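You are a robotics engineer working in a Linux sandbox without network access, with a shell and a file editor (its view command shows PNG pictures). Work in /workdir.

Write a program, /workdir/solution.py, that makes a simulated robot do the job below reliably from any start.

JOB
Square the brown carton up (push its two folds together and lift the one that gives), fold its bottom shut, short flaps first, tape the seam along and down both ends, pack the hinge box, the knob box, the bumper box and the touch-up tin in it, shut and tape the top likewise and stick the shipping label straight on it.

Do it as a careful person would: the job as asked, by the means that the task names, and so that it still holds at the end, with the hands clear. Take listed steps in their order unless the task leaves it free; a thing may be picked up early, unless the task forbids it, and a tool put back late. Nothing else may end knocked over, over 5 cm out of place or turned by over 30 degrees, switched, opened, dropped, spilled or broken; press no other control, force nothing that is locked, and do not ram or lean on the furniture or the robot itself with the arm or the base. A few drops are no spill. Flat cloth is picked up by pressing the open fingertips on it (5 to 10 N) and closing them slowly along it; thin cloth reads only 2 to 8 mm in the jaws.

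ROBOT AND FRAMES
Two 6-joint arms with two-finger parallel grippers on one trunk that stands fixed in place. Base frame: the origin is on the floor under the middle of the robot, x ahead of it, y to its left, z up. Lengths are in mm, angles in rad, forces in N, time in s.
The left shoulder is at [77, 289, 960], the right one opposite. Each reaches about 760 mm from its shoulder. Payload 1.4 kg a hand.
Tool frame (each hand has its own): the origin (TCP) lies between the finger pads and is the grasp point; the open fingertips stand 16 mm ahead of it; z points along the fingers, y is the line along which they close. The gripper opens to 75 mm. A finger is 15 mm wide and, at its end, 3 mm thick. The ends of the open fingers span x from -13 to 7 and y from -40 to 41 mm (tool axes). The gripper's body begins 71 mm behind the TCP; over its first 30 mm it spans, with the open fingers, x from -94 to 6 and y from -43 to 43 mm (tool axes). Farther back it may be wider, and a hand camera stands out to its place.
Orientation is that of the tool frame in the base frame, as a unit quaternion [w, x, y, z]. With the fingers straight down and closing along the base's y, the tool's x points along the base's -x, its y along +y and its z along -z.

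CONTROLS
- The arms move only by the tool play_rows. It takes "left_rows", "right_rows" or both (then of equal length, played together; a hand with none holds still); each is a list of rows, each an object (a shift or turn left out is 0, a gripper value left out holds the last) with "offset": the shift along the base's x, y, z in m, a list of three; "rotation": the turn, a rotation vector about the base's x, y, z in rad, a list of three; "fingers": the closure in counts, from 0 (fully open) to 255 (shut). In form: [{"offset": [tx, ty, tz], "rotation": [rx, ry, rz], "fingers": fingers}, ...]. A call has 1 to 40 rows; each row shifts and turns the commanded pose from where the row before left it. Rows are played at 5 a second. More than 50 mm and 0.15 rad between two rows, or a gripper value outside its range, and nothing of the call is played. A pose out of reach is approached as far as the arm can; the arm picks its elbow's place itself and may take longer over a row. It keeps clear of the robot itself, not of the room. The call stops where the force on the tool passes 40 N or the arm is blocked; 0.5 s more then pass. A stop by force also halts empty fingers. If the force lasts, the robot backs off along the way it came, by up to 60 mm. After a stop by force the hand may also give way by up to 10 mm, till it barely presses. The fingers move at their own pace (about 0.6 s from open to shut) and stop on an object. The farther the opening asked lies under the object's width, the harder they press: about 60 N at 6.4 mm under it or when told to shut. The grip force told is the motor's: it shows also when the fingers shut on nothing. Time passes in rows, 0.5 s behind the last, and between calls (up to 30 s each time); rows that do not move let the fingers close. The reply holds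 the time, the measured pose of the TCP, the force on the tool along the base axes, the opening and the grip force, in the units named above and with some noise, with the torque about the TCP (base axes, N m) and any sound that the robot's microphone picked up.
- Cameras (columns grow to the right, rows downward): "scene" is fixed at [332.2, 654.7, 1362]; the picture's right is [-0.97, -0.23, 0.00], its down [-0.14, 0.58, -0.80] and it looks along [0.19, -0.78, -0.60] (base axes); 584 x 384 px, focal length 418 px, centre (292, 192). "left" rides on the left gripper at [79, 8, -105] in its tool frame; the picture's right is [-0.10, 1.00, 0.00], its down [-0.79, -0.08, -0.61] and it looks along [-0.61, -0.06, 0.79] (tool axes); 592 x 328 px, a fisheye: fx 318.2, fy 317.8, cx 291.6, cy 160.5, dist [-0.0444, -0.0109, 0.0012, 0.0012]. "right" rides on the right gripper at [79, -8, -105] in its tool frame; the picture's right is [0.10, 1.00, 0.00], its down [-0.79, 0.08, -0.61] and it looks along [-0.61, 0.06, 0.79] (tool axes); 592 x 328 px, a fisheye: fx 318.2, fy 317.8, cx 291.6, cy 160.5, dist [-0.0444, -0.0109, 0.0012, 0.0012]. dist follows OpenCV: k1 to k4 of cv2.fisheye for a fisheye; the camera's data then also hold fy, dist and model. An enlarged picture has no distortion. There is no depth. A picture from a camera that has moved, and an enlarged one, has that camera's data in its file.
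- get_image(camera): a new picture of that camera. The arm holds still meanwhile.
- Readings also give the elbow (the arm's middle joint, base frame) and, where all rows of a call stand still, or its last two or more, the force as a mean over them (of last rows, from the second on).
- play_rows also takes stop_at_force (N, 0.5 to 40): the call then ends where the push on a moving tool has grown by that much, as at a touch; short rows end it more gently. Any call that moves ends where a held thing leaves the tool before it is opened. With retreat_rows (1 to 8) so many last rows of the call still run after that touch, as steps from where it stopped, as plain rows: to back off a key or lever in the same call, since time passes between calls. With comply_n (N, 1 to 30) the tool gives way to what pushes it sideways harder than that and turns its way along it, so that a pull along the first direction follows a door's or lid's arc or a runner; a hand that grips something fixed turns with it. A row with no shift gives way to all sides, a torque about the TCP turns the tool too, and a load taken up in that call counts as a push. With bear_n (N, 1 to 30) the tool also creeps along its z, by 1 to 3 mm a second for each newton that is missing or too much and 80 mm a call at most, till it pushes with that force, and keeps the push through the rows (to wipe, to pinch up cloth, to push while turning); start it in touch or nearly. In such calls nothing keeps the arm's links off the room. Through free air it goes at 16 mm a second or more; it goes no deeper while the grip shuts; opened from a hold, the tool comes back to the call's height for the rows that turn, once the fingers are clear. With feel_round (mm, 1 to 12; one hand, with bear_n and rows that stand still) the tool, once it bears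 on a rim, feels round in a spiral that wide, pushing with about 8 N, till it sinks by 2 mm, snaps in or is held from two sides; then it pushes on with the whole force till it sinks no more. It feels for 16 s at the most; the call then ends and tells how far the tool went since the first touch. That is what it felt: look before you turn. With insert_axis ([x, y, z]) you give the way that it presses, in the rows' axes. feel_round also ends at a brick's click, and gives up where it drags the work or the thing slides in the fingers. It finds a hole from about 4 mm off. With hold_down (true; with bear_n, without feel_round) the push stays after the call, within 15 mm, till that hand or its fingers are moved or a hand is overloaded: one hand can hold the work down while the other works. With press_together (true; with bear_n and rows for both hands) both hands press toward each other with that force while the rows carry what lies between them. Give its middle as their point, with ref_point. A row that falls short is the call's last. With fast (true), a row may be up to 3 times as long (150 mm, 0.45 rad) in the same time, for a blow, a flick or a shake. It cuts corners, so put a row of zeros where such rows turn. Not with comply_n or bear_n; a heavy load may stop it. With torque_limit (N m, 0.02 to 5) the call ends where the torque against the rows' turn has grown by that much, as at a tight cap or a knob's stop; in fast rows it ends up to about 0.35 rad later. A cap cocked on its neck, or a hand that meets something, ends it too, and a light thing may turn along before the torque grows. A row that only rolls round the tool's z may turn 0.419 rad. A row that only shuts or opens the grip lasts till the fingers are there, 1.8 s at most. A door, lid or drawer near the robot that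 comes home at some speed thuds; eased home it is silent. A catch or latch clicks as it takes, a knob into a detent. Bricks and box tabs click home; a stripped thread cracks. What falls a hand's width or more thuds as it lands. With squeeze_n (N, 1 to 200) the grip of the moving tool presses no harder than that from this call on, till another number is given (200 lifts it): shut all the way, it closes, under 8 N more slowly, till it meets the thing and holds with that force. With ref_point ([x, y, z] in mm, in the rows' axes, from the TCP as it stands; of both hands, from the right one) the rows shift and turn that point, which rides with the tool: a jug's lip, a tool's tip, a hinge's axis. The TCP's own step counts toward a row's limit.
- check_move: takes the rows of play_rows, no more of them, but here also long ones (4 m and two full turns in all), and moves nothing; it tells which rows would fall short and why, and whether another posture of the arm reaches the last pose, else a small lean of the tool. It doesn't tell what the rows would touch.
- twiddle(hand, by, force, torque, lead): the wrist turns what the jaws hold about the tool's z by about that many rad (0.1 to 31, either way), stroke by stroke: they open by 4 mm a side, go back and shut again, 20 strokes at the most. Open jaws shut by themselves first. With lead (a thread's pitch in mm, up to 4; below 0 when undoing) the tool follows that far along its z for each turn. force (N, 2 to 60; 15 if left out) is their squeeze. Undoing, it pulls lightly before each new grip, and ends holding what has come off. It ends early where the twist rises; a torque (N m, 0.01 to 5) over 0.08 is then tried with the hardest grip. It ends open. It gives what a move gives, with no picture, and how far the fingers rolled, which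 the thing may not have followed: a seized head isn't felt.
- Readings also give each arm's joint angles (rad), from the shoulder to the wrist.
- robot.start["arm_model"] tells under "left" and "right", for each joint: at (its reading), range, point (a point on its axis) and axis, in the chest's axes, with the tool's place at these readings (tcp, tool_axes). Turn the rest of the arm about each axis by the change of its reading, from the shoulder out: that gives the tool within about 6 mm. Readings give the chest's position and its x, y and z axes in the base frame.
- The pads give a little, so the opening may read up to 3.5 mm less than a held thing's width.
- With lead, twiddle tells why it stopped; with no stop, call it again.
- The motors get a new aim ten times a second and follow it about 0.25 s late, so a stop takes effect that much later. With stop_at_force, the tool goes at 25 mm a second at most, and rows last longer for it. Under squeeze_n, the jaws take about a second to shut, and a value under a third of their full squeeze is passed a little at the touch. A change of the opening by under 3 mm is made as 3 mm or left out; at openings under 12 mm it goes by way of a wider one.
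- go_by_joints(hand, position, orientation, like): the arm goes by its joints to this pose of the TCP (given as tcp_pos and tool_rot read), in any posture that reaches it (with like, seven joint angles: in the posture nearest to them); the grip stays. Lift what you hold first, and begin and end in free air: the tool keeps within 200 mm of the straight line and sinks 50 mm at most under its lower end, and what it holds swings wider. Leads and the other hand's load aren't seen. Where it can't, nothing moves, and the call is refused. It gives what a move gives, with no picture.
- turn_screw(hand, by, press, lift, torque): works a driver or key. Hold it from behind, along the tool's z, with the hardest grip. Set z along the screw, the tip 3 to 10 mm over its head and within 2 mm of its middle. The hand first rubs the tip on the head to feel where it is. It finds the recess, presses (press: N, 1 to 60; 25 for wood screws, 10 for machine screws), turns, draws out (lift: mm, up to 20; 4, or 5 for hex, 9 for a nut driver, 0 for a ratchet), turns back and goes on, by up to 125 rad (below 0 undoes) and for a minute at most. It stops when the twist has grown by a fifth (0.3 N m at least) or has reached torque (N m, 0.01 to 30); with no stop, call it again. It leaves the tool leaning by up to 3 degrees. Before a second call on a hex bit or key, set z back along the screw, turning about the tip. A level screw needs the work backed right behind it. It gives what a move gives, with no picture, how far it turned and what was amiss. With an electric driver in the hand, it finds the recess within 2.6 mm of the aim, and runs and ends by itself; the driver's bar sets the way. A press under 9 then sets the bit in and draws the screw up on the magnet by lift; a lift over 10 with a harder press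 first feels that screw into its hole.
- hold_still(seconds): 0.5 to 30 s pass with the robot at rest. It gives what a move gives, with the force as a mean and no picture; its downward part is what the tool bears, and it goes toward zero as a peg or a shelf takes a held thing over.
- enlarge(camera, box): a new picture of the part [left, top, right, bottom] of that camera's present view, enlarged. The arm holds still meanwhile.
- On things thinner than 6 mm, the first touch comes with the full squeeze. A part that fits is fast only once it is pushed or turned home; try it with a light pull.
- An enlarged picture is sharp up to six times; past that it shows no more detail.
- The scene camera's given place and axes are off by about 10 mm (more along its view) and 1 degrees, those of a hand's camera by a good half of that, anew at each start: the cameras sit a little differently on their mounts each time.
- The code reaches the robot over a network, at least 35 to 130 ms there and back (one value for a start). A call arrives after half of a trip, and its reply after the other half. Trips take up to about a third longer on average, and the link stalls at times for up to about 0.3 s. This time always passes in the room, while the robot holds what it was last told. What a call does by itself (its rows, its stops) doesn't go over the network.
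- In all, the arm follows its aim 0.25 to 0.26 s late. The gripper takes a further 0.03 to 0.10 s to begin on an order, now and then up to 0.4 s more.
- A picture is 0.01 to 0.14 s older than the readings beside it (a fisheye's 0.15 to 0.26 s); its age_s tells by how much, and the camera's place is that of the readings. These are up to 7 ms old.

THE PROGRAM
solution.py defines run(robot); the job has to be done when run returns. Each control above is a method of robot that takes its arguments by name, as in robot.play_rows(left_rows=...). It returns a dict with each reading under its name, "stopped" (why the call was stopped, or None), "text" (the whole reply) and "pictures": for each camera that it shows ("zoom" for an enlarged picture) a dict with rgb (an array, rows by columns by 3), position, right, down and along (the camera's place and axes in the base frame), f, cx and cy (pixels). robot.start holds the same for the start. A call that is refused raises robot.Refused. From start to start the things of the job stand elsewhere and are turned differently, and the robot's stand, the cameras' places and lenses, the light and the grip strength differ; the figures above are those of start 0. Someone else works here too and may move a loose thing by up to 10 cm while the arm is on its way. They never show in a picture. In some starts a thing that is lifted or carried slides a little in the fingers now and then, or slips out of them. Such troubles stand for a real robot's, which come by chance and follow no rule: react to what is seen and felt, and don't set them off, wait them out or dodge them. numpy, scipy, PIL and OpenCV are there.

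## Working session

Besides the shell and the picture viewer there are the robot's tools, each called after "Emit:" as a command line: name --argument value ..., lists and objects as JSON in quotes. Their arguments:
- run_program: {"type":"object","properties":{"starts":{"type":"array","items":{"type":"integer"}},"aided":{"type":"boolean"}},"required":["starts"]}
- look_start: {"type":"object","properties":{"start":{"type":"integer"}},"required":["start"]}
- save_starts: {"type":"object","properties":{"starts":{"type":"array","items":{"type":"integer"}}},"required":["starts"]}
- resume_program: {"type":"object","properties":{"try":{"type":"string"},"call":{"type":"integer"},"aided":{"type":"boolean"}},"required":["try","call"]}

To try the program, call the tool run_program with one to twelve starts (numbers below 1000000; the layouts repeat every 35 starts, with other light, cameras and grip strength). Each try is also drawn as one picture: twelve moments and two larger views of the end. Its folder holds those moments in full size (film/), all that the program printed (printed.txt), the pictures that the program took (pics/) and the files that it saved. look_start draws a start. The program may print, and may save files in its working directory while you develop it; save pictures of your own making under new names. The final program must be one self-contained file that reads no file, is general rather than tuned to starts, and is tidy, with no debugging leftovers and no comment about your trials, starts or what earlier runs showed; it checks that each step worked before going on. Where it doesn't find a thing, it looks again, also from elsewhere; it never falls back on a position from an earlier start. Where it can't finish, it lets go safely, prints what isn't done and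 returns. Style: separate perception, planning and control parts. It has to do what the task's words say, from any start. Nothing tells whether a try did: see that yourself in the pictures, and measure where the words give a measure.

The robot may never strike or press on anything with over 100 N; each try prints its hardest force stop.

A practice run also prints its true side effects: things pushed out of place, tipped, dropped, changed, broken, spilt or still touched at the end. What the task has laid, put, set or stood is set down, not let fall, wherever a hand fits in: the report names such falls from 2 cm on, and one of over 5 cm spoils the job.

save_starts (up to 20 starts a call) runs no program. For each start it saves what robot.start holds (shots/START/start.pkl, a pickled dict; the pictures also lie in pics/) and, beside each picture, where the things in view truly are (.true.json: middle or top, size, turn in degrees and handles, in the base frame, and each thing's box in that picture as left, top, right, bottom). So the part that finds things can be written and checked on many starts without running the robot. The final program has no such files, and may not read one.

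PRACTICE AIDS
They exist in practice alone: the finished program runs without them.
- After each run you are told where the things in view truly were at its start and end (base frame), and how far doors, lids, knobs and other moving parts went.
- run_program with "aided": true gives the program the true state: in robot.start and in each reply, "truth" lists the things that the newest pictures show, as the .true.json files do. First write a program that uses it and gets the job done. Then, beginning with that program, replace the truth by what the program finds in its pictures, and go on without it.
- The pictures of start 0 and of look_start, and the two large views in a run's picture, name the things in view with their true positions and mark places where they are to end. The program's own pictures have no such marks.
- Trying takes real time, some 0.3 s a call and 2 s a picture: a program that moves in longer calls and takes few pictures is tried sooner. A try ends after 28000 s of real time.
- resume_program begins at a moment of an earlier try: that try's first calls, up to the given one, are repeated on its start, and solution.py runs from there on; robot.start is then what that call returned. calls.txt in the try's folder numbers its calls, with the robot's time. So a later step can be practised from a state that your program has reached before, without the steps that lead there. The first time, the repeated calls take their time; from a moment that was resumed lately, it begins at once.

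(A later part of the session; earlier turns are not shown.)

```bash
cd /workdir && ls && wc -l src/* && cat src/70_gun.py
```

```text
__pycache__
dry.py
dryall
exp
last
lg
mk
mont.py
pics
release
release_075.py
runs
shots
solution.py
src
src_075
start0
sub.py
tile.py
v
   107 src/00_base.py
   172 src/10_arm.py
   156 src/20_things.py
   147 src/30_see.py
   253 src/35_find.py
   115 src/40_plan.py
   135 src/45_plangoods.py
   118 src/47_planplaces.py
   272 src/50_control.py
   178 src/60_job.py
   137 src/62_square.py
    95 src/63_carry.py
    72 src/65_flaps.py
   277 src/70_gun.py
   160 src/75_goods.py
    82 src/78_label.py
    71 src/80_main.py
  2547 total
GUN_WEIGHT, LEAST_TAIL, SPARE_STRIPS = 4.0, 28, 3
NEAR_PUSH, FAR_PUSH, ROLLER_PRESS, HOLDER_PRESS = 6.5, -7.5, 10.0, 14.0
ONWARD, UPWARD = np.eye(2)


def take_gun(job, grip):
    """Grip the lying gun's handle with the left hand."""
    hands, arm = job.hands, job.hands.left
    arm.prepare((0, 0, 0), 65)
    gun = approach(job, "left", "tape gun", grip @ OVER_GUN)
    hands.move(100, left=gun @ grip)
    hands.settle("left")
    hands.grip(left=0)
    if abs(arm.width - 22) > 5:
        hands.grip(left=arm.opening)
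        raise Failure("the tape gun's handle was missed")
    arm.hold(grip.inverse(), gun_spheres(), GUN_WEIGHT)
    job.borrowed["left"] = "tape gun", job.things.pop("tape gun"), grip
    return gun


def check_gun(job, gripped):
    """Make sure that the gun sits in the fingers as it did in an earlier picture; if not, allow for its sag."""
    shift = roll_shift(gripped, job.look("left"))
    log("  SHIFT", shift)
    if shift > 4:
        job.hands.left.held += (placed(Pose(R=ry(-min(shift, 22))), job.hands.left.held[0]),)
        raise Failure("the tape gun has slid in the fingers")


def lay_gun(job, gun, grip):
    """Set the held gun down at a place and leave it."""
    hands, arm, tool = job.hands, job.hands.left, gun @ grip
    arm.contact = vec(0, 0, 0)
    if arm.aim.pose.gap(tool)[0] > 30:
        job.travel("left", tool @ OVER_GUN)
        hands.move(100, left=tool.shifted(20 * EZ))
    hands.move(50, rest=1, left=[tool, Aim(tool, -GUN_WEIGHT * EZ)])
    arm.release()
    arm.aim, job.things["tape gun"] = Aim(tool), gun
    hands.grip(left=60)
    hands.move(left=tool @ OVER_GUN)


def swing_gun(job, goal):
    """Move the lying gun to a place near by, just above the table."""
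    grip = gun_grip(job, [job.things["tape gun"], goal])
    if grip is None:
        raise Failure("the tape gun is out of reach")
    gun = take_gun(job, grip)
    job.gun_home = job.gun_home or gun
    job.hands.move(110, left=[(gun.blend(goal, share) @ grip).shifted(18 * EZ) for share in np.linspace(0, 1, 5)])
    lay_gun(job, goal, grip)
    approach(job, "left", "tape gun", grip @ OVER_GUN)


def park_gun(job):
    place = gun_park(job)
    if place is None:
        slide_flat_carton(job)
        job.rest("right")
        place = gun_park(job)
    if place is None:
        raise Failure("there is no place to turn the tape gun round")
    job.gun_place = place
    swing_gun(job, place)


def drag_gun(job):
    """Draw the gun within better reach, with the fingertips pressed on its roll."""
    hands, (touch, goal) = job.hands, next(gun_drags(job), (None, None))
    if touch is None:
        raise Failure("the tape gun is out of reach")
    hands.left.prepare(PAD, ROLL_SPAN)
    gun = approach(job, "left", "tape gun", touch.shifted(45 * EZ))
    hands.move(60, left=(gun @ touch).shifted(12 * EZ))
    hands.settle("left", within=2.5)
    path = [gun.blend(goal, share) @ touch for share in (0, 0.2, 0.6, 1)]
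    hands.move(45, rest=1, left=path[:1] + drawn(path, 8, 5))
    hands.move(60, left=[path[-1], path[-1].shifted(45 * EZ)])
    job.things["tape gun"] = goal


def fetch_gun(job):
    """Bring the gun back to where it was parked, if it has fallen or been moved."""
    for _ in range(6):
        if gun_ready(job):
            return
        job.rest("right")
        search(job, "left", "tape gun")
        grip, goal = next(gun_carries(job), (None, None))
        log("  FETCH", job.things["tape gun"].p, job.things["tape gun"].yaw, grip and (ANY_GRIPS.index(grip), goal.p, goal.yaw))
        if grip is None:
            drag_gun(job)
        else:
            job.hands.move(100, left=(take_gun(job, grip) @ grip).shifted(25 * EZ))
            lay_gun(job, goal, grip)
            approach(job, "left", "tape gun", grip @ OVER_GUN)
    raise Failure("the tape gun does not come back to its place")


def return_gun(job):
    swing_gun(job, job.gun_home)


class Seam:
    """Aims for the gun's roller and for the hand that holds the flaps, along the carton's upper seam."""

    WALL, TOP = END + ROLLER_RADIUS, ROLLER_RADIUS

    def __init__(self, job):
        self.hands, self.top = job.hands, job.carton.pose @ Pose(LID * EZ)
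        self.slid = 0.0
        job.hands.left.contact = BACKWARD_GRIP.inverse()(ROLLER)
        job.hands.right.prepare((6, 0, TIP), 75)

    def roller(self, along, up, slope, push=0, press=0):
        """The roller's middle at a place, with the handle rising ahead of it at a slope (degrees)."""
        gun = self.top @ Pose((along + self.slid, 0, up), ry(-slope) @ rz(180) @ rx(90)) @ Pose(-ROLLER)
        return Aim(gun @ BACKWARD_GRIP, self.top.R @ (push, 0, -press))

    def holder(self, place, heading, lean, push, press):
        return Aim(self.top @ self.hands.right.touching(place, rz(heading) @ ry(-lean) @ DOWN),
                   self.top.R @ (push, 0, -press))

    def astride(self, up=0, push=0, press=0, heading=69, aside=6):
        """One fingertip on each long flap, ahead of the roller."""
        return self.holder((45, aside, up), heading, 62, push, press)

    def beside(self, up=0, push=0, press=0, aside=-63):
        """Both fingertips on one long flap, out of the roller's way."""
        return self.holder((self.slid - 20, aside, up), 72, 52, push, press)

    def place_of(self, tool):
        """How far along and up the roller is at a pose of the tool."""
        return (self.top.inverse()(tool(self.hands.left.contact)) - self.slid * EX)[::2]

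    @property
    def aimed(self):
        return self.place_of(self.hands.left.aim.pose)

    @property
    def reached(self):
        return self.place_of(self.hands.left.pose)

    def roll(self, *aims, speed=50, **holder):
        self.hands.move(speed, rest=1, left=list(aims), **holder)
        log("  R", self.top.inverse()(aims[-1].pose(self.hands.left.contact)) - self.slid * EX, self.top.inverse()(self.hands.left.point) - self.slid * EX, self.top.R.T @ self.hands.left.push, [round(a.command.gap(a.reading)[0]) for a in self.hands.arms.values()])

    def creep(self, way, goal, slope, push=0, press=0):
        """Lead the roller on in one way till it is at a goal or past it; taken back, the sticking joints would jump."""
        for _ in range(8):
            lack = (goal - self.reached) @ way
            if lack < 3:
                return
            if (self.aimed - goal) @ way > 22:
                break
            self.roll(self.roller(*self.aimed + way * max(0.5 * lack, 3.5), slope, push, press))
        raise Failure("the tape gun's roller is stuck")


def hold_flaps_shut(job, seam):
    hands = job.hands
    job.close_in(right=seam.astride(78, heading=45, aside=0).pose)
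    hands.settle("right", within=2.5)
    hands.move(50, rest=2, right=[seam.astride(48, heading=45, aside=0), seam.astride(15, press=9, heading=56, aside=2),
                                  seam.astride(press=HOLDER_PRESS)])
    log("  HOLD", seam.top.inverse()(hands.right.point))
    job.possible = [job.carton, job.carton.folded({NEAR: 90}), job.carton.folded({FAR: 90})]
    job.carton = job.carton.folded({NEAR: 90, FAR: 90})
    if abs(seam.top.inverse()(hands.right.point)[2]) > 9:
        raise Failure("the long flaps do not lie flat")


def start_tape(job, seam):
    """Stick the tape to the near end, and roll it up and on to both long flaps."""
    wall, top, roller = -seam.WALL, seam.TOP, seam.roller
    seam.roll(roller(wall - 7, -43, 90))
    job.hands.settle("left", within=2.5)
    job.hands.listen()
    dab = [roller(wall, up, 90, push=push) for up, push in ((-44, 3), (-44, 8), (-34, 8), (-34, NEAR_PUSH))]
    seam.roll(*dab, speed=30, right=[seam.astride(push=-4, press=20)] * 4 + [seam.astride(push=-3, press=HOLDER_PRESS)])
    seam.creep(UPWARD, -12, 90, push=NEAR_PUSH)
    if "rip" not in job.hands.listen() or seam.reached[0] > wall + 22:
        raise Failure("the tape has not taken on the carton's end")
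    seam.slid = seam.reached[0] - wall
    seam.roll(roller(wall, seam.aimed[1], 90, push=1), right=seam.astride(press=HOLDER_PRESS))
    seam.roll(roller(wall + 2, top, 90))
    seam.creep(UPWARD, top + 3, 90)
    seam.roll(roller(-118, seam.aimed[1] + 3, 90))
    seam.roll(roller(-113, top, 90, press=2))
    seam.creep(ONWARD, -112, 90, press=2)
    seam.roll(roller(*seam.aimed, 90, press=ROLLER_PRESS))
    halt = -54 - max(seam.slid - 6, 0)
    seam.roll(roller(halt, top, 88, press=ROLLER_PRESS))
    seam.creep(ONWARD, halt - 3, 88, press=ROLLER_PRESS)


def dab_far_end(seam):
    """Press the roller on the far end a little harder for a moment."""
    dab = [seam.roller(*seam.aimed + up * UPWARD, 42, push=FAR_PUSH - more) for up, more in ((4, 2), (12, 2), (4, 0))]
    seam.roll(*dab, speed=30, right=[seam.beside(push=6, press=21)] * 2 + [seam.beside(push=4.5, press=17)])


def finish_tape(job, seam):
    """Move the holding hand aside, roll along the seam and down the far end, and cut; tells whether the strip is whole."""
    wall, top, roller = seam.WALL + 2, seam.TOP, seam.roller
    seam.roll(Aim(job.hands.left.aim.pose, -11 * EZ), speed=80,
              right=[seam.astride(), seam.astride(15), seam.astride(15, aside=-80), seam.beside(15, aside=-80),
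                     seam.beside(15), seam.beside(), seam.beside(press=HOLDER_PRESS)])
    seam.roll(roller(30, top, 62, press=ROLLER_PRESS), roller(86, top, 42, press=ROLLER_PRESS))
    ahead, level = np.clip(seam.reached - seam.aimed, (-5, -7), (18, 2))
    seam.roll(roller(111 - ahead, top, 42, press=ROLLER_PRESS))
    seam.creep(ONWARD, 111, 42, press=ROLLER_PRESS)
    on_top = job.hands.listen()
    seam.roll(roller(*seam.aimed, 42, press=2), roller(wall - 4, top, 42, press=1.5), roller(wall + 2, level - 3, 42))
    seam.creep(-UPWARD, level - 2, 42)
    seam.roll(roller(wall, seam.aimed[1] - 2, 42, push=-2))
    seam.creep(-UPWARD, level - 8, 42, push=-2)
    seam.roll(roller(*seam.aimed, 42, push=FAR_PUSH), right=seam.beside(push=4.5, press=17))
    at_edge = job.hands.listen()
    seam.creep(-UPWARD, -43, 42, push=FAR_PUSH)
    if "rip" not in job.hands.sounds:
        dab_far_end(seam)
    on_wall = (at_edge + job.hands.listen()).partition("snap")[0]
    seam.roll(roller(*seam.aimed, 42, push=-2), right=seam.beside(push=1, press=HOLDER_PRESS))
    seam.roll(roller(wall, -72, 42, push=-2))
    seam.roll(roller(wall, -72, 52, push=-2), roller(wall + 6, -72, 62, push=-5), right=seam.beside(push=3, press=HOLDER_PRESS))
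    seam.roll(roller(wall + 6, -72, 62), roller(wall + 42, -61, 62), right=seam.beside(press=HOLDER_PRESS))
    job.hands.move(80, right=[seam.beside(), seam.beside(35, aside=-80)])
    return "rip" in on_top and "snap" not in on_top and "rip" in on_wall


def tail_length(job, hand):
    """Look how far the tape runs down that end of the carton which faces a hand."""
    end, pose = SIDE[hand], job.carton.pose
    view = job.look_at(hand, pose(end * 160 * EX), pose.R @ (end * 140, end * 200, 190))
    log("  END", hand, bare_depth(view, fit_carton([view], job.carton)[0], end), bare_depth(view, job.carton, end), unit(job.hands[hand].pose(job.hands[hand].build.mount.p) - pose((end * END, 0, 25))) @ pose.R * 100)
    return bare_depth(view, fit_carton([view], job.carton)[0], end)


def check_tape(job, whole):
    """Make sure that the strip holds the flaps shut, covers the seam and runs well down both ends."""
    covered = tape_share(find_carton(job), job.carton)
    log("  TAPE", covered)
    if covered < 0.5 and min(job.carton.upper[[NEAR, FAR]]) < 75:
        raise Failure("the tape does not hold the flaps shut")
    job.carton = job.carton.folded(dict.fromkeys(range(4), 90))
    if not whole or covered < 0.9:
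        raise Failure("the strip of tape is not whole")
    if min(tail_length(job, hand) for hand in SIDE) < LEAST_TAIL:
        job.short_strips += 1
        if job.short_strips <= SPARE_STRIPS:
            raise Failure("the tape does not run far enough down the carton's end")
        print("Not quite done: the tape runs only a little way down one end.")


def tape_seam(job):
    fetch_gun(job)
    turn_to(job, "tape", np.interp(job.places["tape"][0], (410, 435), (25, 32)))
    job.rest("right")
    gun = take_gun(job, BACKWARD_GRIP)
    gripped = job.look("left")
    job.hands.move(100, left=(gun @ BACKWARD_GRIP).shifted(110 * EZ))
    check_gun(job, gripped)
    seam = Seam(job)
    hold_flaps_shut(job, seam)
    job.travel("left", seam.roller(-seam.WALL - 28, -40, 92).pose)
    check_gun(job, gripped)
    start_tape(job, seam)
    whole = finish_tape(job, seam)
    job.carton = job.carton.moved(job.carton.pose @ Pose(seam.slid * EX))
    job.rest("right")
    lay_gun(job, gun, BACKWARD_GRIP)
    check_tape(job, whole)
```

```bash
cd /workdir && cat src/80_main.py && cat exp/rim.py && cat sub.py && cat release && cat mk
```

```text
# The stages of the job; each step is a function and what it takes besides the job.
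STAGES = {
    "making room on the table": [(survey,), (clear_table,), (park_gun,), (slide_flat_carton,), (gather_goods,)],
    "squaring the carton up": [(square_up,), (roll_over, (0, 0, 25), 24, ON_FLAPS)],
    "folding the bottom shut": [(fold_flaps, "turn", 90)],
    "taping the bottom": [(tape_seam,)],
    "packing the goods": [(gather_goods,), (turn_to, "turn", 90), (roll_over, (0, 0, 0), 35, ON_WALL),
                          (roll_over, (-22, 0, 25), 30, ON_BOTTOM), (pack_good, "knob box", -27, FLOOR, -59),
                          (pack_good, "bumper box", 22, FLOOR - 2, 66), (pack_good, "hinge box", 3, FLOOR),
                          (pack_good, "touch-up tin", 4, FLOOR + 45), (find_carton,)],
    "folding the top shut": [(fold_flaps, "pack", PACK_YAW)],
    "taping the top": [(tape_seam,)],
    "putting the tape gun back": [(return_gun,)],
    "sticking the label on": [(stick_label,), (Job.rest, "left", "right")],
}
ATTEMPTS = 9


def let_go(job):
    """Take the hands clear, and put back what they hold."""
    for hand, arm in job.hands.arms.items():
        name, pose, grip = job.borrowed.get(hand, (None,) * 3)
        if arm.held and arm.width < 10 and name != "label":
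            fallen = arm.pose @ grip.inverse()
            job.things[name] = standing(*fallen.p[:2], fallen.yaw, pose.p[2])
            arm.release()
        if not job.resting(hand):
            job.hands.back_off(hand, job.boxes())
    for hand in ("right", "left"):
        name, pose, grip = job.borrowed[hand] if job.hands[hand].held else (None,) * 3
        if name == "tape gun":
            lay_gun(job, pose, grip)
        elif name in GOODS:
            lay_good(job, name, pose, grip)
        job.rest(hand)


def attempt(job, step, *details):
    """Do a step; when it fails, let go, look at the carton anew and try again. Tells whether it was done."""
    for count in range(ATTEMPTS):
        try:
            if count:
                let_go(job)
            if count and job.carton:
                find_carton(job)
            step(job, *details)
            return True
        except (Failure, job.robot.Refused) as trouble:
            log("FAIL", trouble, traceback.format_exc().count("File"), [f.name for f in traceback.extract_tb(trouble.__traceback__)][1:5])
            print(f"Trouble: {trouble}.")
    return False


def give_up(job):
    """Leave the table in order as far as that can be done, with the hands clear."""
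    with contextlib.suppress(Failure, job.robot.Refused):
        let_go(job)
        if job.gun_home and job.gun_home.gap(job.things["tape gun"])[1] > 0.2:
            return_gun(job)
    with contextlib.suppress(Failure, job.robot.Refused):
        let_go(job)


def run(robot):
    job = Job(robot)
    for index, steps in enumerate(STAGES.values()):
        if not all(attempt(job, *step) for step in steps):
            give_up(job)
            print("Not done:", ", ".join(list(STAGES)[index:]) + ".")
            return
    print("The carton is packed, taped and labelled.")
exec(open('/workdir/exp/m.py').read())
import re
for run in ['077_start72','077_start98']+[r[5:] for r in sorted(glob.glob('runs/074_*'))][:8]:
    n=0; out=[]; last=None
    for l in open(f'runs/{run}/log.txt'):
        if l[0]=='#': n=int(l[1:].split()[0])
        if l.startswith('  SHIFT'): last=n
        if l.startswith('  R '):
            r=np.array(re.findall(r'-?\d+\.?\d*',l),float)
            if last and (-60<r[0]<-45 or abs(r[0]+82)<1.5):
                v=[v for v in loadviews(run,last,last+3) if v.camera=='left'][0]; job,T=loadjob(run,v.n); last=None
                rows=ndimage.maximum_filter1d(v.coloured("gaudy")[:170,70:220],15,axis=0).argmin(0)-7
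                px=np.column_stack([np.arange(70,220),rows])[30::10]; m=BACKWARD_GRIP@job.hands.left.build.mount; d=v.rays(px)@m.R.T
                P=m.p+d*((25.2-m.p[2])/d[:,2])[:,None]; rad=np.linalg.norm((P-ROLL)[:,:2],axis=1)
                out.append(f'[lvl {r[5]:.0f} rad {rad[0]:.1f} {rad[-1]:.1f}]')
    print(run,*out)
print((P-ROLL)[[0,-1]])
def sub(p,*pairs):
    import glob
    p=p if '/' in p or p.endswith('.py') else glob.glob('/workdir/src/'+p+'*')[0]
    s=open(p).read()
    for a,b in zip(pairs[::2],pairs[1::2]):
        assert a in s,(p,a); s=s.replace(a,b)
    open(p,'w').write(s)
def cut(p,a,b,new):
    import glob
    p=p if '/' in p or p.endswith('.py') else glob.glob('/workdir/src/'+p+'*')[0]
    s=open(p).read(); i=s.index(a); j=s.index(b,i+1) if b else len(s)
    open(p,'w').write(s[:i]+new+s[j:])
#!/usr/bin/env python3
"""Build the final, self-contained solution.py from src."""
import glob,re,py_compile
s=''.join(open(f).read() for f in sorted(glob.glob('/workdir/src/[0-8]*.py')))
s=re.sub(r'(?m)^ +(log|probe)\(.*\n','',s).rstrip()+'\n'
open('/workdir/solution.py','w').write(s); py_compile.compile('/workdir/solution.py',doraise=True)
print(len(s.splitlines()),'lines; longest',max(map(len,s.splitlines())))
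#!/bin/bash
# mk expfile [try call]: build a development solution.py
cd /workdir
{ cat src/[0-8]*.py; if [ -n "$2" ]; then echo "RESUME=('$2',$3)"; else echo "RESUME=None"; fi; cat exp/dev.py exp/$1.py; } > solution.py
python3 -m py_compile solution.py && { [ -n "$NODRY" ] || ./dry.py 2>&1 | tail -22; }
```

```bash
cd /workdir && cat src/60_job.py && cat exp/m.py && grep -n "gun\|ROLL\|GRIP" src/20_things.py src/35_find.py
```

```text
# ----------------------------------------------------------------------------
# The job
# ----------------------------------------------------------------------------

SURVEY = {"left": [(0.6, 0.34, 1.73, 1.25, 1.26, 0.25), (-0.47, 0.4, 2.34, 0.97, 0.55, 1.07),
                   (0.35, -0.03, 1.05, 1.14, 1.19, 1.76), (0.6, -0.22, 2.32, 0.59, 2.11, -0.25),
                   (0.47, 0.46, 1.67, 1.36, 2.2, -1.28), (0.33, 0.17, 2.08, 0.23, 1.17, -1.85),
                   (-0.16, 0.32, 1.7, 1.14, 1.34, -1.42), (-0.36, 0.01, 1.32, 1.27, 1.83, -1.03)],
          "right": [(-0.16, -0.13, 2.57, 0.03, 0.38, 1.82), (0.46, 1.12, 0.93, 1.39, 0.45, 1.79),
                    (-0.35, 0.34, 2.4, 1.16, 0.47, 0.67), (0.78, 0.45, 1.67, 1.12, 1.83, 0.46),
                    (0.58, -0.11, 1.57, 0.72, 2.22, -0.9), (0.8, 0.5, 1.77, 0.78, 2.04, -1.66),
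                    (0.12, 0.32, 1.92, 0.57, 0.86, -1.27), (-0.32, 0.71, 1.41, 1.21, 0.6, -1.81)]}
OVERVIEW = {"left": [(400, 450, (-10, 0, 380)), (640, 150, (-220, 50, 380))],
            "right": [(570, -170, (-150, -30, 370)), (600, -400, (-110, 20, 370)), (370, -450, (-10, 20, 380))]}
REST = {"left": (-1.0, -0.25, 1.75, 1.3, 1.4, -0.3), "right": (-0.1, -0.25, 1.75, 1.3, 1.5, -0.1)}


class Job:
    """What the steps share: the hands, and where the things are."""

    def __init__(self, robot):
        self.robot, self.hands = robot, Hands(robot)
        self.fixed = [(Pose((600, 0, TABLE)), (900, 1500, 170)), (Pose((760, 250, 900), ry(20)), (150, 700, 500))]
        self.things, self.borrowed, self.packed, self.possible = {}, {}, [], []
        self.carton = self.edge = self.left_edge = self.places = self.reserved = self.gun_home = self.gun_place = None
        self.labelled, self.short_strips = False, 0

    def surroundings(self, without=None):
        """The boxes of all that stands on the table, but for the carton."""
        return self.fixed + [box for name, pose in self.things.items() if name != without for box in bulk(name, pose)]

    def boxes(self, carton=None):
        carton = carton or self.carton
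        return self.surroundings() + (carton.panels if carton else [])

    def travel(self, hand, goal):
        self.hands.travel(hand, goal, self.boxes())

    def tuned(self, paths, cartons, size):
        return tuned(self.hands, paths, lambda numbers: list(map(self.boxes, cartons(numbers))), size, 3)

    def leaned(self, paths, cartons):
        return leaned(self.hands, paths, [self.boxes(carton) for carton in cartons])

    def take_posture(self, hand, q):
        self.hands[hand].opening = 75
        self.travel(hand, self.hands[hand].build.seat @ arm_chain(hand, q)[0])

    def resting(self, hand):
        arm = self.hands[hand]
        return np.abs(arm.build.joints(arm.aim.pose)[0] - REST[hand]).max() < 0.08

    def rest(self, *hands):
        for hand in hands:
            if self.hands[hand].lost or not self.resting(hand):
                self.take_posture(hand, REST[hand])

    def look(self, hand):
        """A picture from where a hand is."""
        self.hands.wait(0.5)
        arm, view = self.hands[hand], View(self.robot.get_image(camera=hand)["pictures"][hand], hand)
        view.posture, view.width = (arm.q, arm.torques), arm.width
        view.blockers = np.vstack([self.hands[OTHER[hand]].spheres + (0, 0, 0, 12),
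                                   *(placed(arm.pose, spheres) for spheres in arm.held)])
        view.ride(arm.build, 6 if self.carton else 22)
        return view

    def look_at(self, hand, target, offset):
        """A hand's picture of a target, taken from about an offset away."""
        arm = self.hands[hand]
        contact, opening = arm.contact, arm.opening
        arm.prepare((0, 0, 150), 75)
        self.travel(hand, vantage(arm, target, vec(*offset), self.hands[OTHER[hand]].spheres, self.boxes()))
        arm.prepare(contact, opening)
        return self.look(hand)

    def close_in(self, **goals):
        """Take hands to poses by the carton, and make sure from there that it is still in its place."""
        for hand, goal in goals.items():
            self.travel(hand, goal)
        shares = [bare_share(self.look(hand), self.carton) for hand in goals]
        log("   BARE", np.round(shares, 3).tolist())
        if max(shares) > 0.12:
            raise Failure("the carton has been moved")


def survey(job):
    """Look at the table from many postures, to learn how the arms are built and where the things are."""
    views = []
    job.rest("right")
    for hand in SIDE:
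        for q in SURVEY[hand]:
            job.take_posture(hand, q)
            views.append(job.look(hand))
        views += [job.look_at(hand, vec(x, y, TABLE), offset) for x, y, offset in OVERVIEW[hand]]
        job.rest(hand)
        views.append(job.look(hand))
    place = guess_flat_carton(views)
    if place is None:
        raise Failure("no flat carton is to be seen")
    place, errors, misfit = calibrate(views, place)
    log("CAL", place, misfit)
    if misfit > 2:
        raise Failure("the pictures of the carton do not agree")
    for hand in SIDE:
        job.hands[hand].rebuild(errors[hand])
    for view in views:
        view.ride(job.hands[view.camera].build, 6)
    job.carton = lying_carton(*place)
    map_table(job, views)


def map_table(job, views):
    """Note where the things and the table's edges are, and choose the places to work at."""
    for name in BULK:
        pose = locate(views, LOOKS[name])[0]
        hand = "left" if name == "tape gun" else "right"
        for x, y in itertools.product((420, 680), (400, 150)) if pose is None else ():
            views.append(job.look_at(hand, vec(x, SIDE[hand] * y, TABLE), (200 - x / 2, 0, 340)))
        pose = pose or locate(views, LOOKS[name])[0] or locate(views[-4:], LOOKS[name])[0]
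        if pose is None:
            raise Failure(f"the {name} is not to be seen")
        job.things[name] = pose
    steps = light_steps(views) * clear_of(job.carton.panels)
    job.edge, job.left_edge = find_table(steps)
    foot = find_leaflet(steps, job.edge)
    job.fixed = [(foot @ Pose(R=ry(LEAFLET_LEAN)) @ Pose(np.multiply(LEAFLET, (0.5, 0, 0.5))), LEAFLET)]
    job.fixed += find_clutter(views, job.edge, job.boxes())
    job.places, job.reserved = work_places(job.edge, job.things["tape gun"].p, foot.p)


def search(job, hand, name):
    """Find a thing again: round where it was, and if need be all over the hand's side of the table."""
    last, look, views = job.things[name], LOOKS[name], []
    near = [(last.p + shift, 130 + 70 * count, 0.72 - 0.08 * count)
            for count, shift in enumerate(((0, 0, 0), (0, 90, 0), (0, -90, 0), (-90, 0, 0)))]
    far = [(vec(x, SIDE[hand] * y, last.p[2]), 700, 0.72) for x in (680, 420) for y in (450, 150)]
    for target, radius, enough in near + far:
        views.append(job.look_at(hand, target, (200 - target[0] / 2, 0, 310)))
        pose, share = max(refine(views, look, last), locate(views, look, within(last, radius)),
                          key=lambda found: found[1] if found[0] else 0)
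        if pose and share > enough:
            job.things[name] = standing(*pose.p[:2], last.yaw + wrap(pose.yaw - last.yaw, look.period), pose.p[2])
            return job.things[name]
    raise Failure(f"the {name} is not to be found")


def approach(job, hand, name, tool):
    """Take a hand to a pose by a thing, and give the thing's exact pose as it is seen from there."""
    def unmoved(seen):
        return max(np.divide(seen.gap(planned), (15, 0.25))) < 1

    planned = job.things[name]
    job.travel(hand, planned @ tool)
    pose, share = refine([job.look(hand)], LOOKS[name], planned)
    log("   APP", name, pose and (pose.p - planned.p, round(pose.yaw - planned.yaw, 1)), round(share, 2))
    if pose is None or not unmoved(pose):
        pose = search(job, hand, name)
        if not unmoved(pose):
            raise Failure(f"the {name} has been moved")
        job.travel(hand, pose @ tool)
    job.things[name] = pose
    return pose


def find_carton(job):
    """Look from both sides where the carton is, and whether in the expected or another possible state; gives the views."""
    views = []
    for offset in ((-70, 260, 330), (-170, 130, 370)):
        views += [job.look_at(hand, job.carton.pose.p, np.multiply(offset, (1, side, 1))) for hand, side in SIDE.items()]
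        cartons, shares = zip(*[fit_carton(views, carton) for carton in (job.carton, *job.possible)])
        best = np.argmax(shares) if max(shares) > shares[0] + 0.06 else 0
        if shares[best] > 0.72 - 0.06 * len(views):
            job.carton, job.possible = cartons[best], []
            return views
    raise Failure("the carton does not look as it should")


import glob
for f in sorted(glob.glob('/workdir/src/[0-8]*.py')): exec(open(f).read())
np.set_printoptions(linewidth=200,suppress=True,precision=2)
import json,pickle,sys
def truths(k): return {t['name']:t for f in glob.glob(f'/workdir/shots/{k}/pics/*.true.json') for t in json.load(open(f))['things']}
def flat_truth(T):
    t=T.get('brown carton inside') 
    if t: return np.r_[vec(*t['top'][:2])+45*vec(-sind(t['yaw']),cosd(t['yaw'])),t['yaw']]
    t=T['brown carton left wall']; yaw=np.degrees(np.arctan2(-t['axis'][1],-t['axis'][0]))-90
    return np.r_[vec(*t['centre'][:2])+35*vec(cosd(yaw),sind(yaw)),yaw]
def loadview(f):
    p,cam,P,R,post,hid,T=pickle.load(open(f,'rb')); p['rgb']=cv2.imdecode(p['rgb'],1); v=View(p,cam); v.pose=Pose(P,R); v.posture=post; v.hidden=cv2.imdecode(hid,0); v.T=T; v.n=int(f[-8:-4]); return v
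def loadviews(run,a=0,b=9999): return [loadview(f) for f in sorted(glob.glob(f'/workdir/runs/{run}/st/v*.pkl')) if a<=int(f[-8:-4])<=b and 'dist' in pickle.load(open(f,'rb'))[0]]
log=print
class _U(pickle.Unpickler):
    def persistent_load(s,i): return None
    def find_class(s,m,n): return globals()[n] if n in globals() and not m.startswith(('numpy','scipy')) else super().find_class(m,n)
def loadjob(run,n): return _U(open(f'/workdir/runs/{run}/st/{n}.pkl','rb')).load()
def surveyed(k):
    run=f'066_start{k}'; job,T=loadjob(run,72); vs=loadviews(run,0,72)
    for v in vs:
        if v.posture is not None:
            v.width=75; v.blockers=job.hands[OTHER[v.camera]].spheres+(0,0,0,12); v.ride(job.hands[v.camera].build,6)
    return job,vs,T
KS=[4,12,14,17,22,24,26,28,29,30]
def grid(ims,cols,s=1):
    ims=[cv2.resize(i,(592,328)) if i.shape[:2]!=ims[0].shape[:2] else i for i in ims]
    while len(ims)%cols: ims.append(0*ims[0])
    g=np.vstack([np.hstack(ims[i:i+cols]) for i in range(0,len(ims),cols)]); cv2.imwrite('v/a.png',cv2.resize(g,None,fx=s,fy=s,interpolation=cv2.INTER_AREA)[...,::-1])
def gauge_of(job,k):
    f=flat_truth(truths(k)); return Pose((*job.place[:2],0),rz(job.place[2]))@Pose((*f[:2],0),rz(f[2])).inverse()
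def tp(T,n,g): t=T[n]; return g@Pose(t['centre'],rz(t['yaw']))
def crops(vs,look,solids,rad=70,size=160,reach=15):
    out=[]; c=np.mean([s[0] for s in solids],0)
    for v in vs:
        px=v.project(c)[0]
        if not(0<px[0]<v.rgb.shape[1] and 0<px[1]<v.rgb.shape[0]): continue
        r=rad*v.focal[0]/np.linalg.norm(c-v.pose.p); s=size/2/r
        M=np.array([[s,0,size/2-s*px[0]],[0,s,size/2-s*px[1]]])
        W=lambda im,f=cv2.INTER_LINEAR: cv2.warpAffine(im,M,(size,size),flags=f)
        if W(v.hidden).mean()>0.9: continue
        im=W(v.rgb).copy()
        for m,col in ((v.hidden,(90,90,90)),(v.blots(look.colours),(255,0,255))):
            cv2.drawContours(im,cv2.findContours((W(m*255)>127).astype(np.uint8),cv2.RETR_LIST,cv2.CHAIN_APPROX_NONE)[0],-1,col,1)
        uv=np.mgrid[:size,:size][::-1].reshape(2,-1).T
        inside=(ray_gaps(v.pose.p,v.rays((uv-M[:,2])/s)@v.pose.R.T,solids)<0).reshape(size,size).astype(np.uint8)
        cv2.drawContours(im,cv2.findContours(inside,cv2.RETR_LIST,cv2.CHAIN_APPROX_NONE)[0],-1,(0,255,255),1)
        ra=v.outline(look,solids,reach,4)
        if len(ra):
            for p in v.project(v.pose(ra*100))*s+M[:,2]: cv2.circle(im,tuple(map(int,p.round())),1,(255,0,0),-1)
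        cv2.putText(im,str(v.n),(2,12),0,0.4,(255,255,0)); out.append(im)
    return out
class Eyes: pass
def overlay(v,solids,look=None,reach=15):
    im=v.rgb.copy(); uv=np.mgrid[:328:2,:592:2][::-1].reshape(2,-1).T
    inside=cv2.resize((ray_gaps(v.pose.p,v.rays(uv)@v.pose.R.T,solids)<0).reshape(164,296).astype(np.uint8),(592,328))
    cv2.drawContours(im,cv2.findContours(inside,cv2.RETR_LIST,cv2.CHAIN_APPROX_NONE)[0],-1,(0,255,255),1)
    ra=v.outline(look or LOOKS['carton'],solids,reach,4)
    if len(ra):
        for p in v.project(v.pose(ra*100)): cv2.circle(im,tuple(map(int,p.round())),2,(255,0,0),-1)
    cv2.putText(im,str(v.n),(2,20),0,0.7,(255,255,0),2); return im
src/20_things.py:13:ROLL, ROLLER, ROLLER_RADIUS = vec(37.5, 9.3, 1.7), vec(141, -50, 0), 12.0
src/20_things.py:53:LOOKS["tape gun"] = Look(["tape", "red"], ["grey"], height=TABLE + 29, period=360,
src/20_things.py:54:                         solids=[drum(Pose(ROLL), 53, 47), block(Pose((-87.6, -17, 0.7)), (128, 20, 27))])
src/20_things.py:59:BULK["tape gun"] = [(Pose((-88, -17, 0)), (130, 24, 30)), (Pose(ROLL), (104, 104, 58)),
src/20_things.py:67:def gun_spheres():
src/20_things.py:68:    """The tape gun's bulk in its own frame, whose x runs from the handle to the head."""
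src/20_things.py:70:    head = [(100, -25, 0, 30), (*ROLLER[:2], 16, 14), (*ROLLER[:2], -16, 14)]
src/35_find.py:176:    """By how many pixels the rim of the held tape gun's roll has shifted between two pictures of the holding hand."""
```

```bash
cd /workdir && awk '/^#/{n=substr($1,2)} !/^#/ && !/^  R /{print n": "$0}' runs/077_start72/log.txt | awk -F: '$1>=380 && $1<=1000' | cut -c1-170 | head -120
```

```text
390:   SHIFT 3.0
393:    BARE [0.013]
400:   HOLD [47.7  6.1  0.8]
402:   SHIFT 22.0
402: FAIL the tape gun has slid in the fingers 3 ['tape_seam', 'check_gun']
417:    FC [96.7 20.6 -8.7  2.1 -4.4  0.  -1.   0. ] [ 0.5  1.   0.7  0.7  8.1 10.   4.9 10. ] [(0.18), (0.62), (0.57)] 89.23331735489006 [85.6 95.7 89.  93.2]
417:    FC [95.4 24.2 -6.7  0.1  0.2  0.2  0.   0. ] [ 0.4  0.8  0.4  0.5  0.5 10.   6.1 10. ] [(0.21), (0.72), (0.36)] 87.2430088716444 [55.4 95.9 46.3 93.2]
417:    FC [95.3 24.4 -6.6 -0.   0.2  0.2 -0.2  0. ] [ 0.4  0.8  0.4  0.5  0.5 10.  10.  10. ] [(0.2), (0.72), (0.42)] 87.15619738013763 [55.4 95.9 89.8 93.2]
417:    FC [97.1 19.4 -9.4  2.8 -5.   0.   0.5  0. ] [ 0.5  1.2  0.8  0.8  6.9 10.   5.9 10. ] [(0.18), (0.64), (0.31)] 89.91334142535224 [85.  95.7 46.8 93.2]
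417:   AT [95.  22.1] -6.8
417:   LEAN [-3.3  0.9  3.4 -4.1 -0.7 -2.8  5.7  2.8  4.   9.3 -0.6 -1.6] [1. 1. 1. 1. 1. 1. 1. 1. 1. 1. 1. 1.]
421:    BARE [0.001, 0.0]
436:    FC [-2.5  0.  -1.4 -0.2 -1.1  0.   4.7  0. ] [ 0.5  0.6  0.4  0.4  0.9 10.   2.  10. ] [(0.9), (0.9), (0.17)] 87.07903296799127 [54.4 95.9 51.1 93.2]
436:    FC [-101.   -32.9   -9.6   -0.8   -1.4    0.1    5.5    0.1] [ 0.7  1.2  0.8  0.6  1.1 10.   1.4 10. ] [(0.16), (0.38), (0.17)] 86.42721090737173 [54.1 96.  51.9 
436:   AT [-2.5  0. ] -1.4
441:    APP tape gun (([6.5, 1.8, 0. ]), (0.1)) 0.82
451:   SHIFT 0.0
454:    BARE [0.0]
460:   HOLD [47.   6.1  0.8]
462:   SHIFT 0.0
469:   TEXT 470 heard: rip
478:   TEXT 479 heard: rip
479: FAIL the tape gun's roller is stuck 5 ['tape_seam', 'start_tape', 'creep', 'creep']
482:   TEXT 483 heard: snap
492:    FC [28.4  2.5  1.4 -0.2  0.4 -0.2  0.4  0. ] [ 0.5  0.6  0.3  0.4 10.  10.   2.7 10. ] [(0.59), (0.64), (0.07)] 86.87926675025719 [90.4 95.7 90.4 93.2]
492:    FC [26.6  0.6  0.8 -1.3 -3.   0.  -4.6  0. ] [ 0.5  0.6  0.3  0.4  1.7 10.   3.5 10. ] [(0.76), (0.76), (0.35)] 85.79429700387743 [51.3 95.9 46.5 93.2]
492:    FC [26.5  0.7  0.6 -1.3 -3.1  0.   1.7  0. ] [ 0.6  0.6  0.3  0.5  1.8 10.   7.4 10. ] [(0.74), (0.71), (0.32)] 85.74455786371311 [51.2 95.9 91.7 93.2]
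492:    FC [28.3  2.2  1.4 -0.3  0.4 -0.1 -5.5  0. ] [ 0.5  0.6  0.3  0.4 10.  10.   3.5 10. ] [(0.66), (0.69), (0.38)] 86.82660069393376 [90.4 95.8 45.5 93.2]
492:   AT [24.   0.6] -0.6
492:   LEAN [-3.3 -0.6 -0.5 -4.6 -0.5 -2.   0.1  9.5  1.1  5.4 -4.1  4.7] [1. 1. 1. 1. 1. 1. 1. 1. 1. 1. 1. 1.]
496:    BARE [0.0, 0.0]
511:    FC [ 1.3  0.1 -0.7  1.1  1.1  0.   2.8  0. ] [ 0.5  0.5  0.3  0.4  1.1 10.   2.9 10. ] [(0.91), (0.91), (0.47)] 86.88202562109322 [52.4 95.9 49.3 93.2]
511:    FC [-22.8  -0.5   0.    0.9  -8.    0.    2.4   0. ] [ 0.6  0.6  0.4  0.5  4.3 10.   2.9 10. ] [(0.71), (0.56), (0.42)] 86.66305417440272 [43.3 95.9 48.9 93.2]
511:   AT [1.3 0.1] -0.7
516:    APP tape gun (([5.4, 1.3, 0. ]), (0.2)) 0.84
527:   SHIFT 2.0
530:    BARE [0.004]
536:   HOLD [48.6  3.8  0.6]
538:   SHIFT 2.0
545:   TEXT 546 heard: rip
547:   TEXT 548 heard: rip
551:   TEXT 552 heard: rip
553:   TEXT 554 heard: rip
555: FAIL the tape gun's roller is stuck 5 ['tape_seam', 'start_tape', 'creep', 'creep']
558:   TEXT 559 heard: snap
568:    FC [ 0.5 -0.5  0.4 -0.3  1.5  0.  -0.2  0.2] [ 0.5  0.5  0.3  0.4  9.9 10.  10.  10. ] [(0.93), (0.93), (0.15)] 86.58805329386486 [91.5 95.9 89.8 93.4]
568:    FC [ 0.5 -0.5  0.4 -0.4  0.6  0.   8.5  0.2] [ 0.7  0.7  0.4  0.5  9.7 10.   6.1 10. ] [(0.81), (0.82), (0.43)] 86.47337430867749 [53.  95.9 57.8 93.4]
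568:    FC [ 0.4 -0.7  0.3 -0.4 -1.1  0.   2.6  0.2] [ 0.6  0.6  0.3  0.5  1.7 10.   5.  10. ] [(0.85), (0.86), (0.34)] 86.45173083523392 [51.3 95.9 92.6 93.5]
568:    FC [ 0.6 -0.5  0.5 -0.3  1.4  0.   8.4  0. ] [ 0.5  0.6  0.3  0.4  9.9 10.   6.1 10. ] [(0.9), (0.9), (0.47)] 86.55962685159301 [91.4 95.9 57.7 93.2]
568:   AT [ 1.8 -0.4] -0.4
573:    APP tape gun (([5.6, 0. , 0. ]), (-0.5)) 0.84
584:   SHIFT 3.0
587:    BARE [0.0]
593:   HOLD [47.6  4.4  0.6]
595:   SHIFT 3.0
601:   TEXT 602 heard: rip
602:   TEXT 603 heard: rip
607:   TEXT 608 heard: rip
610:   TEXT 611 heard: rip
611: FAIL the tape gun's roller is stuck 5 ['tape_seam', 'start_tape', 'creep', 'creep']
614:   TEXT 615 heard: snap
624:    FC [0.7 0.3 0.6 0.3 2.  0.  2.5 0. ] [ 0.5  0.6  0.4  0.4  9.8 10.   3.9 10. ] [(0.93), (0.93), (0.16)] 86.84118085373238 [92.  95.9 92.5 93.4]
624:    FC [0.7 0.3 0.6 0.3 2.1 0.  2.6 0. ] [ 0.5  0.6  0.4  0.4  9.8 10.   4.3 10. ] [(0.93), (0.93), (0.18)] 86.83968787642036 [93.6 95.9 92.4 93.4]
624:    FC [0.7 0.3 0.6 0.3 2.1 0.  2.5 0. ] [ 0.5  0.6  0.4  0.4  9.8 10.   3.9 10. ] [(0.93), (0.93), (0.16)] 86.84120346085147 [93.6 95.9 92.5 93.4]
624:    FC [0.7 0.3 0.6 0.3 2.  0.  2.5 0. ] [ 0.5  0.6  0.4  0.4  9.8 10.   4.3 10. ] [(0.93), (0.93), (0.16)] 86.83963212458096 [92.  95.9 92.4 93.4]
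624:   AT [ 2.5 -0.1] 0.2
629:    APP tape gun (([6.9, 0.3, 0. ]), (-0.2)) 0.84
639:   SHIFT 0.0
642:    BARE [0.0]
648:   HOLD [46.6  6.1  0.6]
650:   SHIFT 1.0
657:   TEXT 658 heard: rip
661:   TEXT 662 heard: rip
664:   TEXT 665 heard: rip
667:   TEXT 668 heard: rip, rip, rip, rip
668:   TEXT 669 heard: rip
672:   TEXT 673 heard: rip
673:   TEXT 674 heard: rip
675:   TEXT 676 heard: rip
677: DAB
684:   TEXT 685 heard: snap
694:    FC [-8.3  3.6  3.8 -0.   2.3  0.   0.   0. ] [ 0.4  0.5  0.4  0.4  9.8 10.  10.  10. ] [(0.93), (0.93), (0.23)] 86.83198455317269 [92.3 95.9 90.  93.4]
694:    FC [-7.4  4.   3.8 -0.   2.4  0.   0.   0. ] [ 0.4  0.5  0.4  0.4  9.8 10.  10.  10. ] [(0.93), (0.93), (0.2)] 86.83134252751503 [94.4 95.9 92.5 93.4]
694:    FC [-7.4  4.   3.8 -0.   2.4  0.   0.   0. ] [ 0.4  0.5  0.4  0.4  9.8 10.  10.  10. ] [(0.93), (0.93), (0.2)] 86.83163400039365 [94.4 95.9 90.  93.4]
694:    FC [-7.4  4.   3.8 -0.   2.3  0.   0.   0. ] [ 0.4  0.5  0.4  0.4  9.8 10.  10.  10. ] [(0.93), (0.93), (0.23)] 86.83116773265697 [92.3 95.9 92.5 93.4]
694:   TAPE 1.0
697:    FC [-1.9 -3.3 -0.6  1.2  0.4  0.   0.   0. ] [ 0.8  0.7  0.4  0.6 10.  10.  10.  10. ] [(0.8), (0.8), (0.4)] 88.0661620950197 [90.4 90.  90.  90. ]
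697:   END left 101 101 [44.7 73.7 50.7]
697:    FC [-1.9 -3.3 -0.6  1.2  0.4  0.   0.   0. ] [ 0.8  0.7  0.4  0.6 10.  10.  10.  10. ] [(0.8), (0.8), (0.4)] 88.0661620950197 [90.4 90.  90.  90. ]
700:    FC [-1.4  4.2  0.4  0.8 -1.6  0.   0.1  0. ] [ 1.6  1.8  0.8  1.3  1.9 10.   1.5 10. ] [(0.88), (0.88), (0.64)] 87.67004006582054 [88.4 90.  90.1 90. ]
700:   END right 101 101 [-56.2 -63.3  53.2]
700:    FC [-1.4  4.2  0.4  0.8 -1.6  0.   0.1  0. ] [ 1.6  1.8  0.8  1.3  1.9 10.   1.5 10. ] [(0.88), (0.88), (0.64)] 87.67004006582054 [88.4 90.  90.1 90. ]
700:   T#702  
700: == 9 tape_seam  at call 702 t1430.3 cpu 107 real 1845
703:   T#703  
703: == 10 gather_goods  at call 703 t1436.2 cpu 107 real 1850
703:   AT [-1. -6.] -59.3
703:   LEAN [-3.1 -1.3 -1.3 -2.6 -3.9 -1.2  4.1  0.4  2.9  4.1  1.3  5.4] [1. 1. 1. 1. 1. 1. 1. 1. 1. 1. 1. 1.]
705:    BARE [0.0, 0.0]
720:    FC [0.8 2.  0.6 0.9 1.1 0.6 1.9 0. ] [ 0.7  0.9  0.3  0.8  9.7 10.   4.2 10. ] [(0.89), (0.87), (0.26)] 87.77533597989272 [91.1 90.6 91.9 90. ]
720:    FC [ 2.   8.2 20.   1.2  1.1  0.6  1.9  0. ] [ 0.6  0.8  0.3  0.7  9.7 10.   4.2 10. ] [(0.76), (0.87), (0.28)] 88.00407860280805 [91.1 90.6 91.9 90. ]
720:   AT [0.8 2. ] -39.4
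720:   LEAN [-4.7  2.3 -2.9 -2.6  1.3 -3.5 11.9 -2.8  0.1  3.6  1.3 -6. ] [1 1 1 1 1 1 1 1 1 1 1 1]
724:    BARE [0.0, 0.0]
738:    FC [ 0.5 -0.4  0.8  0.7  0.   0.6  0.   0.5] [ 0.4  0.9  0.3  0.9 10.  10.  10.  10. ] [(0.92), (0.91), (0.91)] 88.48331481738235 [91.1 91.2 91.9 90.5]
738:    FC [ 33.2 -58.1 -40.3  -3.9   2.5  -8.6  -0.1   0.4] [ 0.7  5.7  1.4  1.3  6.   5.5 10.  10. ] [(0.09), (0.26), (0.31)] 83.89399788094171 [93.6 82.  91.9 90.4]
738:   AT [ 0.5 -0.4] 0.8
738:   T#740  
738: == 11 turn_to ['turn', 90] at call 740 t1505.0 cpu 115 real 1933
738:   LEAN [  0.    0.    0.    0.  -14.6] [1 1 1 1 1 1 1 1 1 1 1 1 1 1]
743:    BARE [0.0, 0.0]
758:    FC [2.4 0.3 1.3 0.2 0.  1.4 5.1 0.7] [ 0.3  1.1  0.2  0.8 10.   9.8  9.6  9.9] [(0.94), (0.94), (0.14)] 88.68189900334774 [91.1 92.6 97.1 91.2]
758:    FC [-41.8 -28.8  -0.1   3.8   0.    0.    0.    0. ] [ 0.3  1.1  0.2  0.8 10.  10.  10.  10. ] [(0.83), (0.83), (0.12)] 92.239915338371 [91.1 91.2 91.9 90.5]
758:   T#760  
758: == 12 roll_over [(0, 0, 0), 35, 828.7] at call 760 t1542.7 cpu 117 real 1977
758:   LEAN [-1.   1.7  2.7 -5.6 -2.8] [1. 1. 1. 1. 1. 1. 1. 1. 1. 1. 1. 1. 1. 1.]
762:    BARE [0.0, 0.0]
778:    FC [ 5.5  4.  -1.1 -0.   2.5  1.9  0.5  3.3] [0.5 1.2 0.2 0.1 0.5 1.5 0.5 3.9] [(0.91), (0.91), (0.88)] 91.31599413588435 [2.5 1.9 0.5 3.3]
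778:    FC [37.2 19.2 -2.   2.4  0.   0.   1.3  0. ] [ 0.4  1.2  0.2  0.9 10.  10.   9.9 10. ] [(0.75), (0.74), (0.77)] 91.06364508296006 [91.1 92.6 98.4 91.3]
778:   T#780  
```

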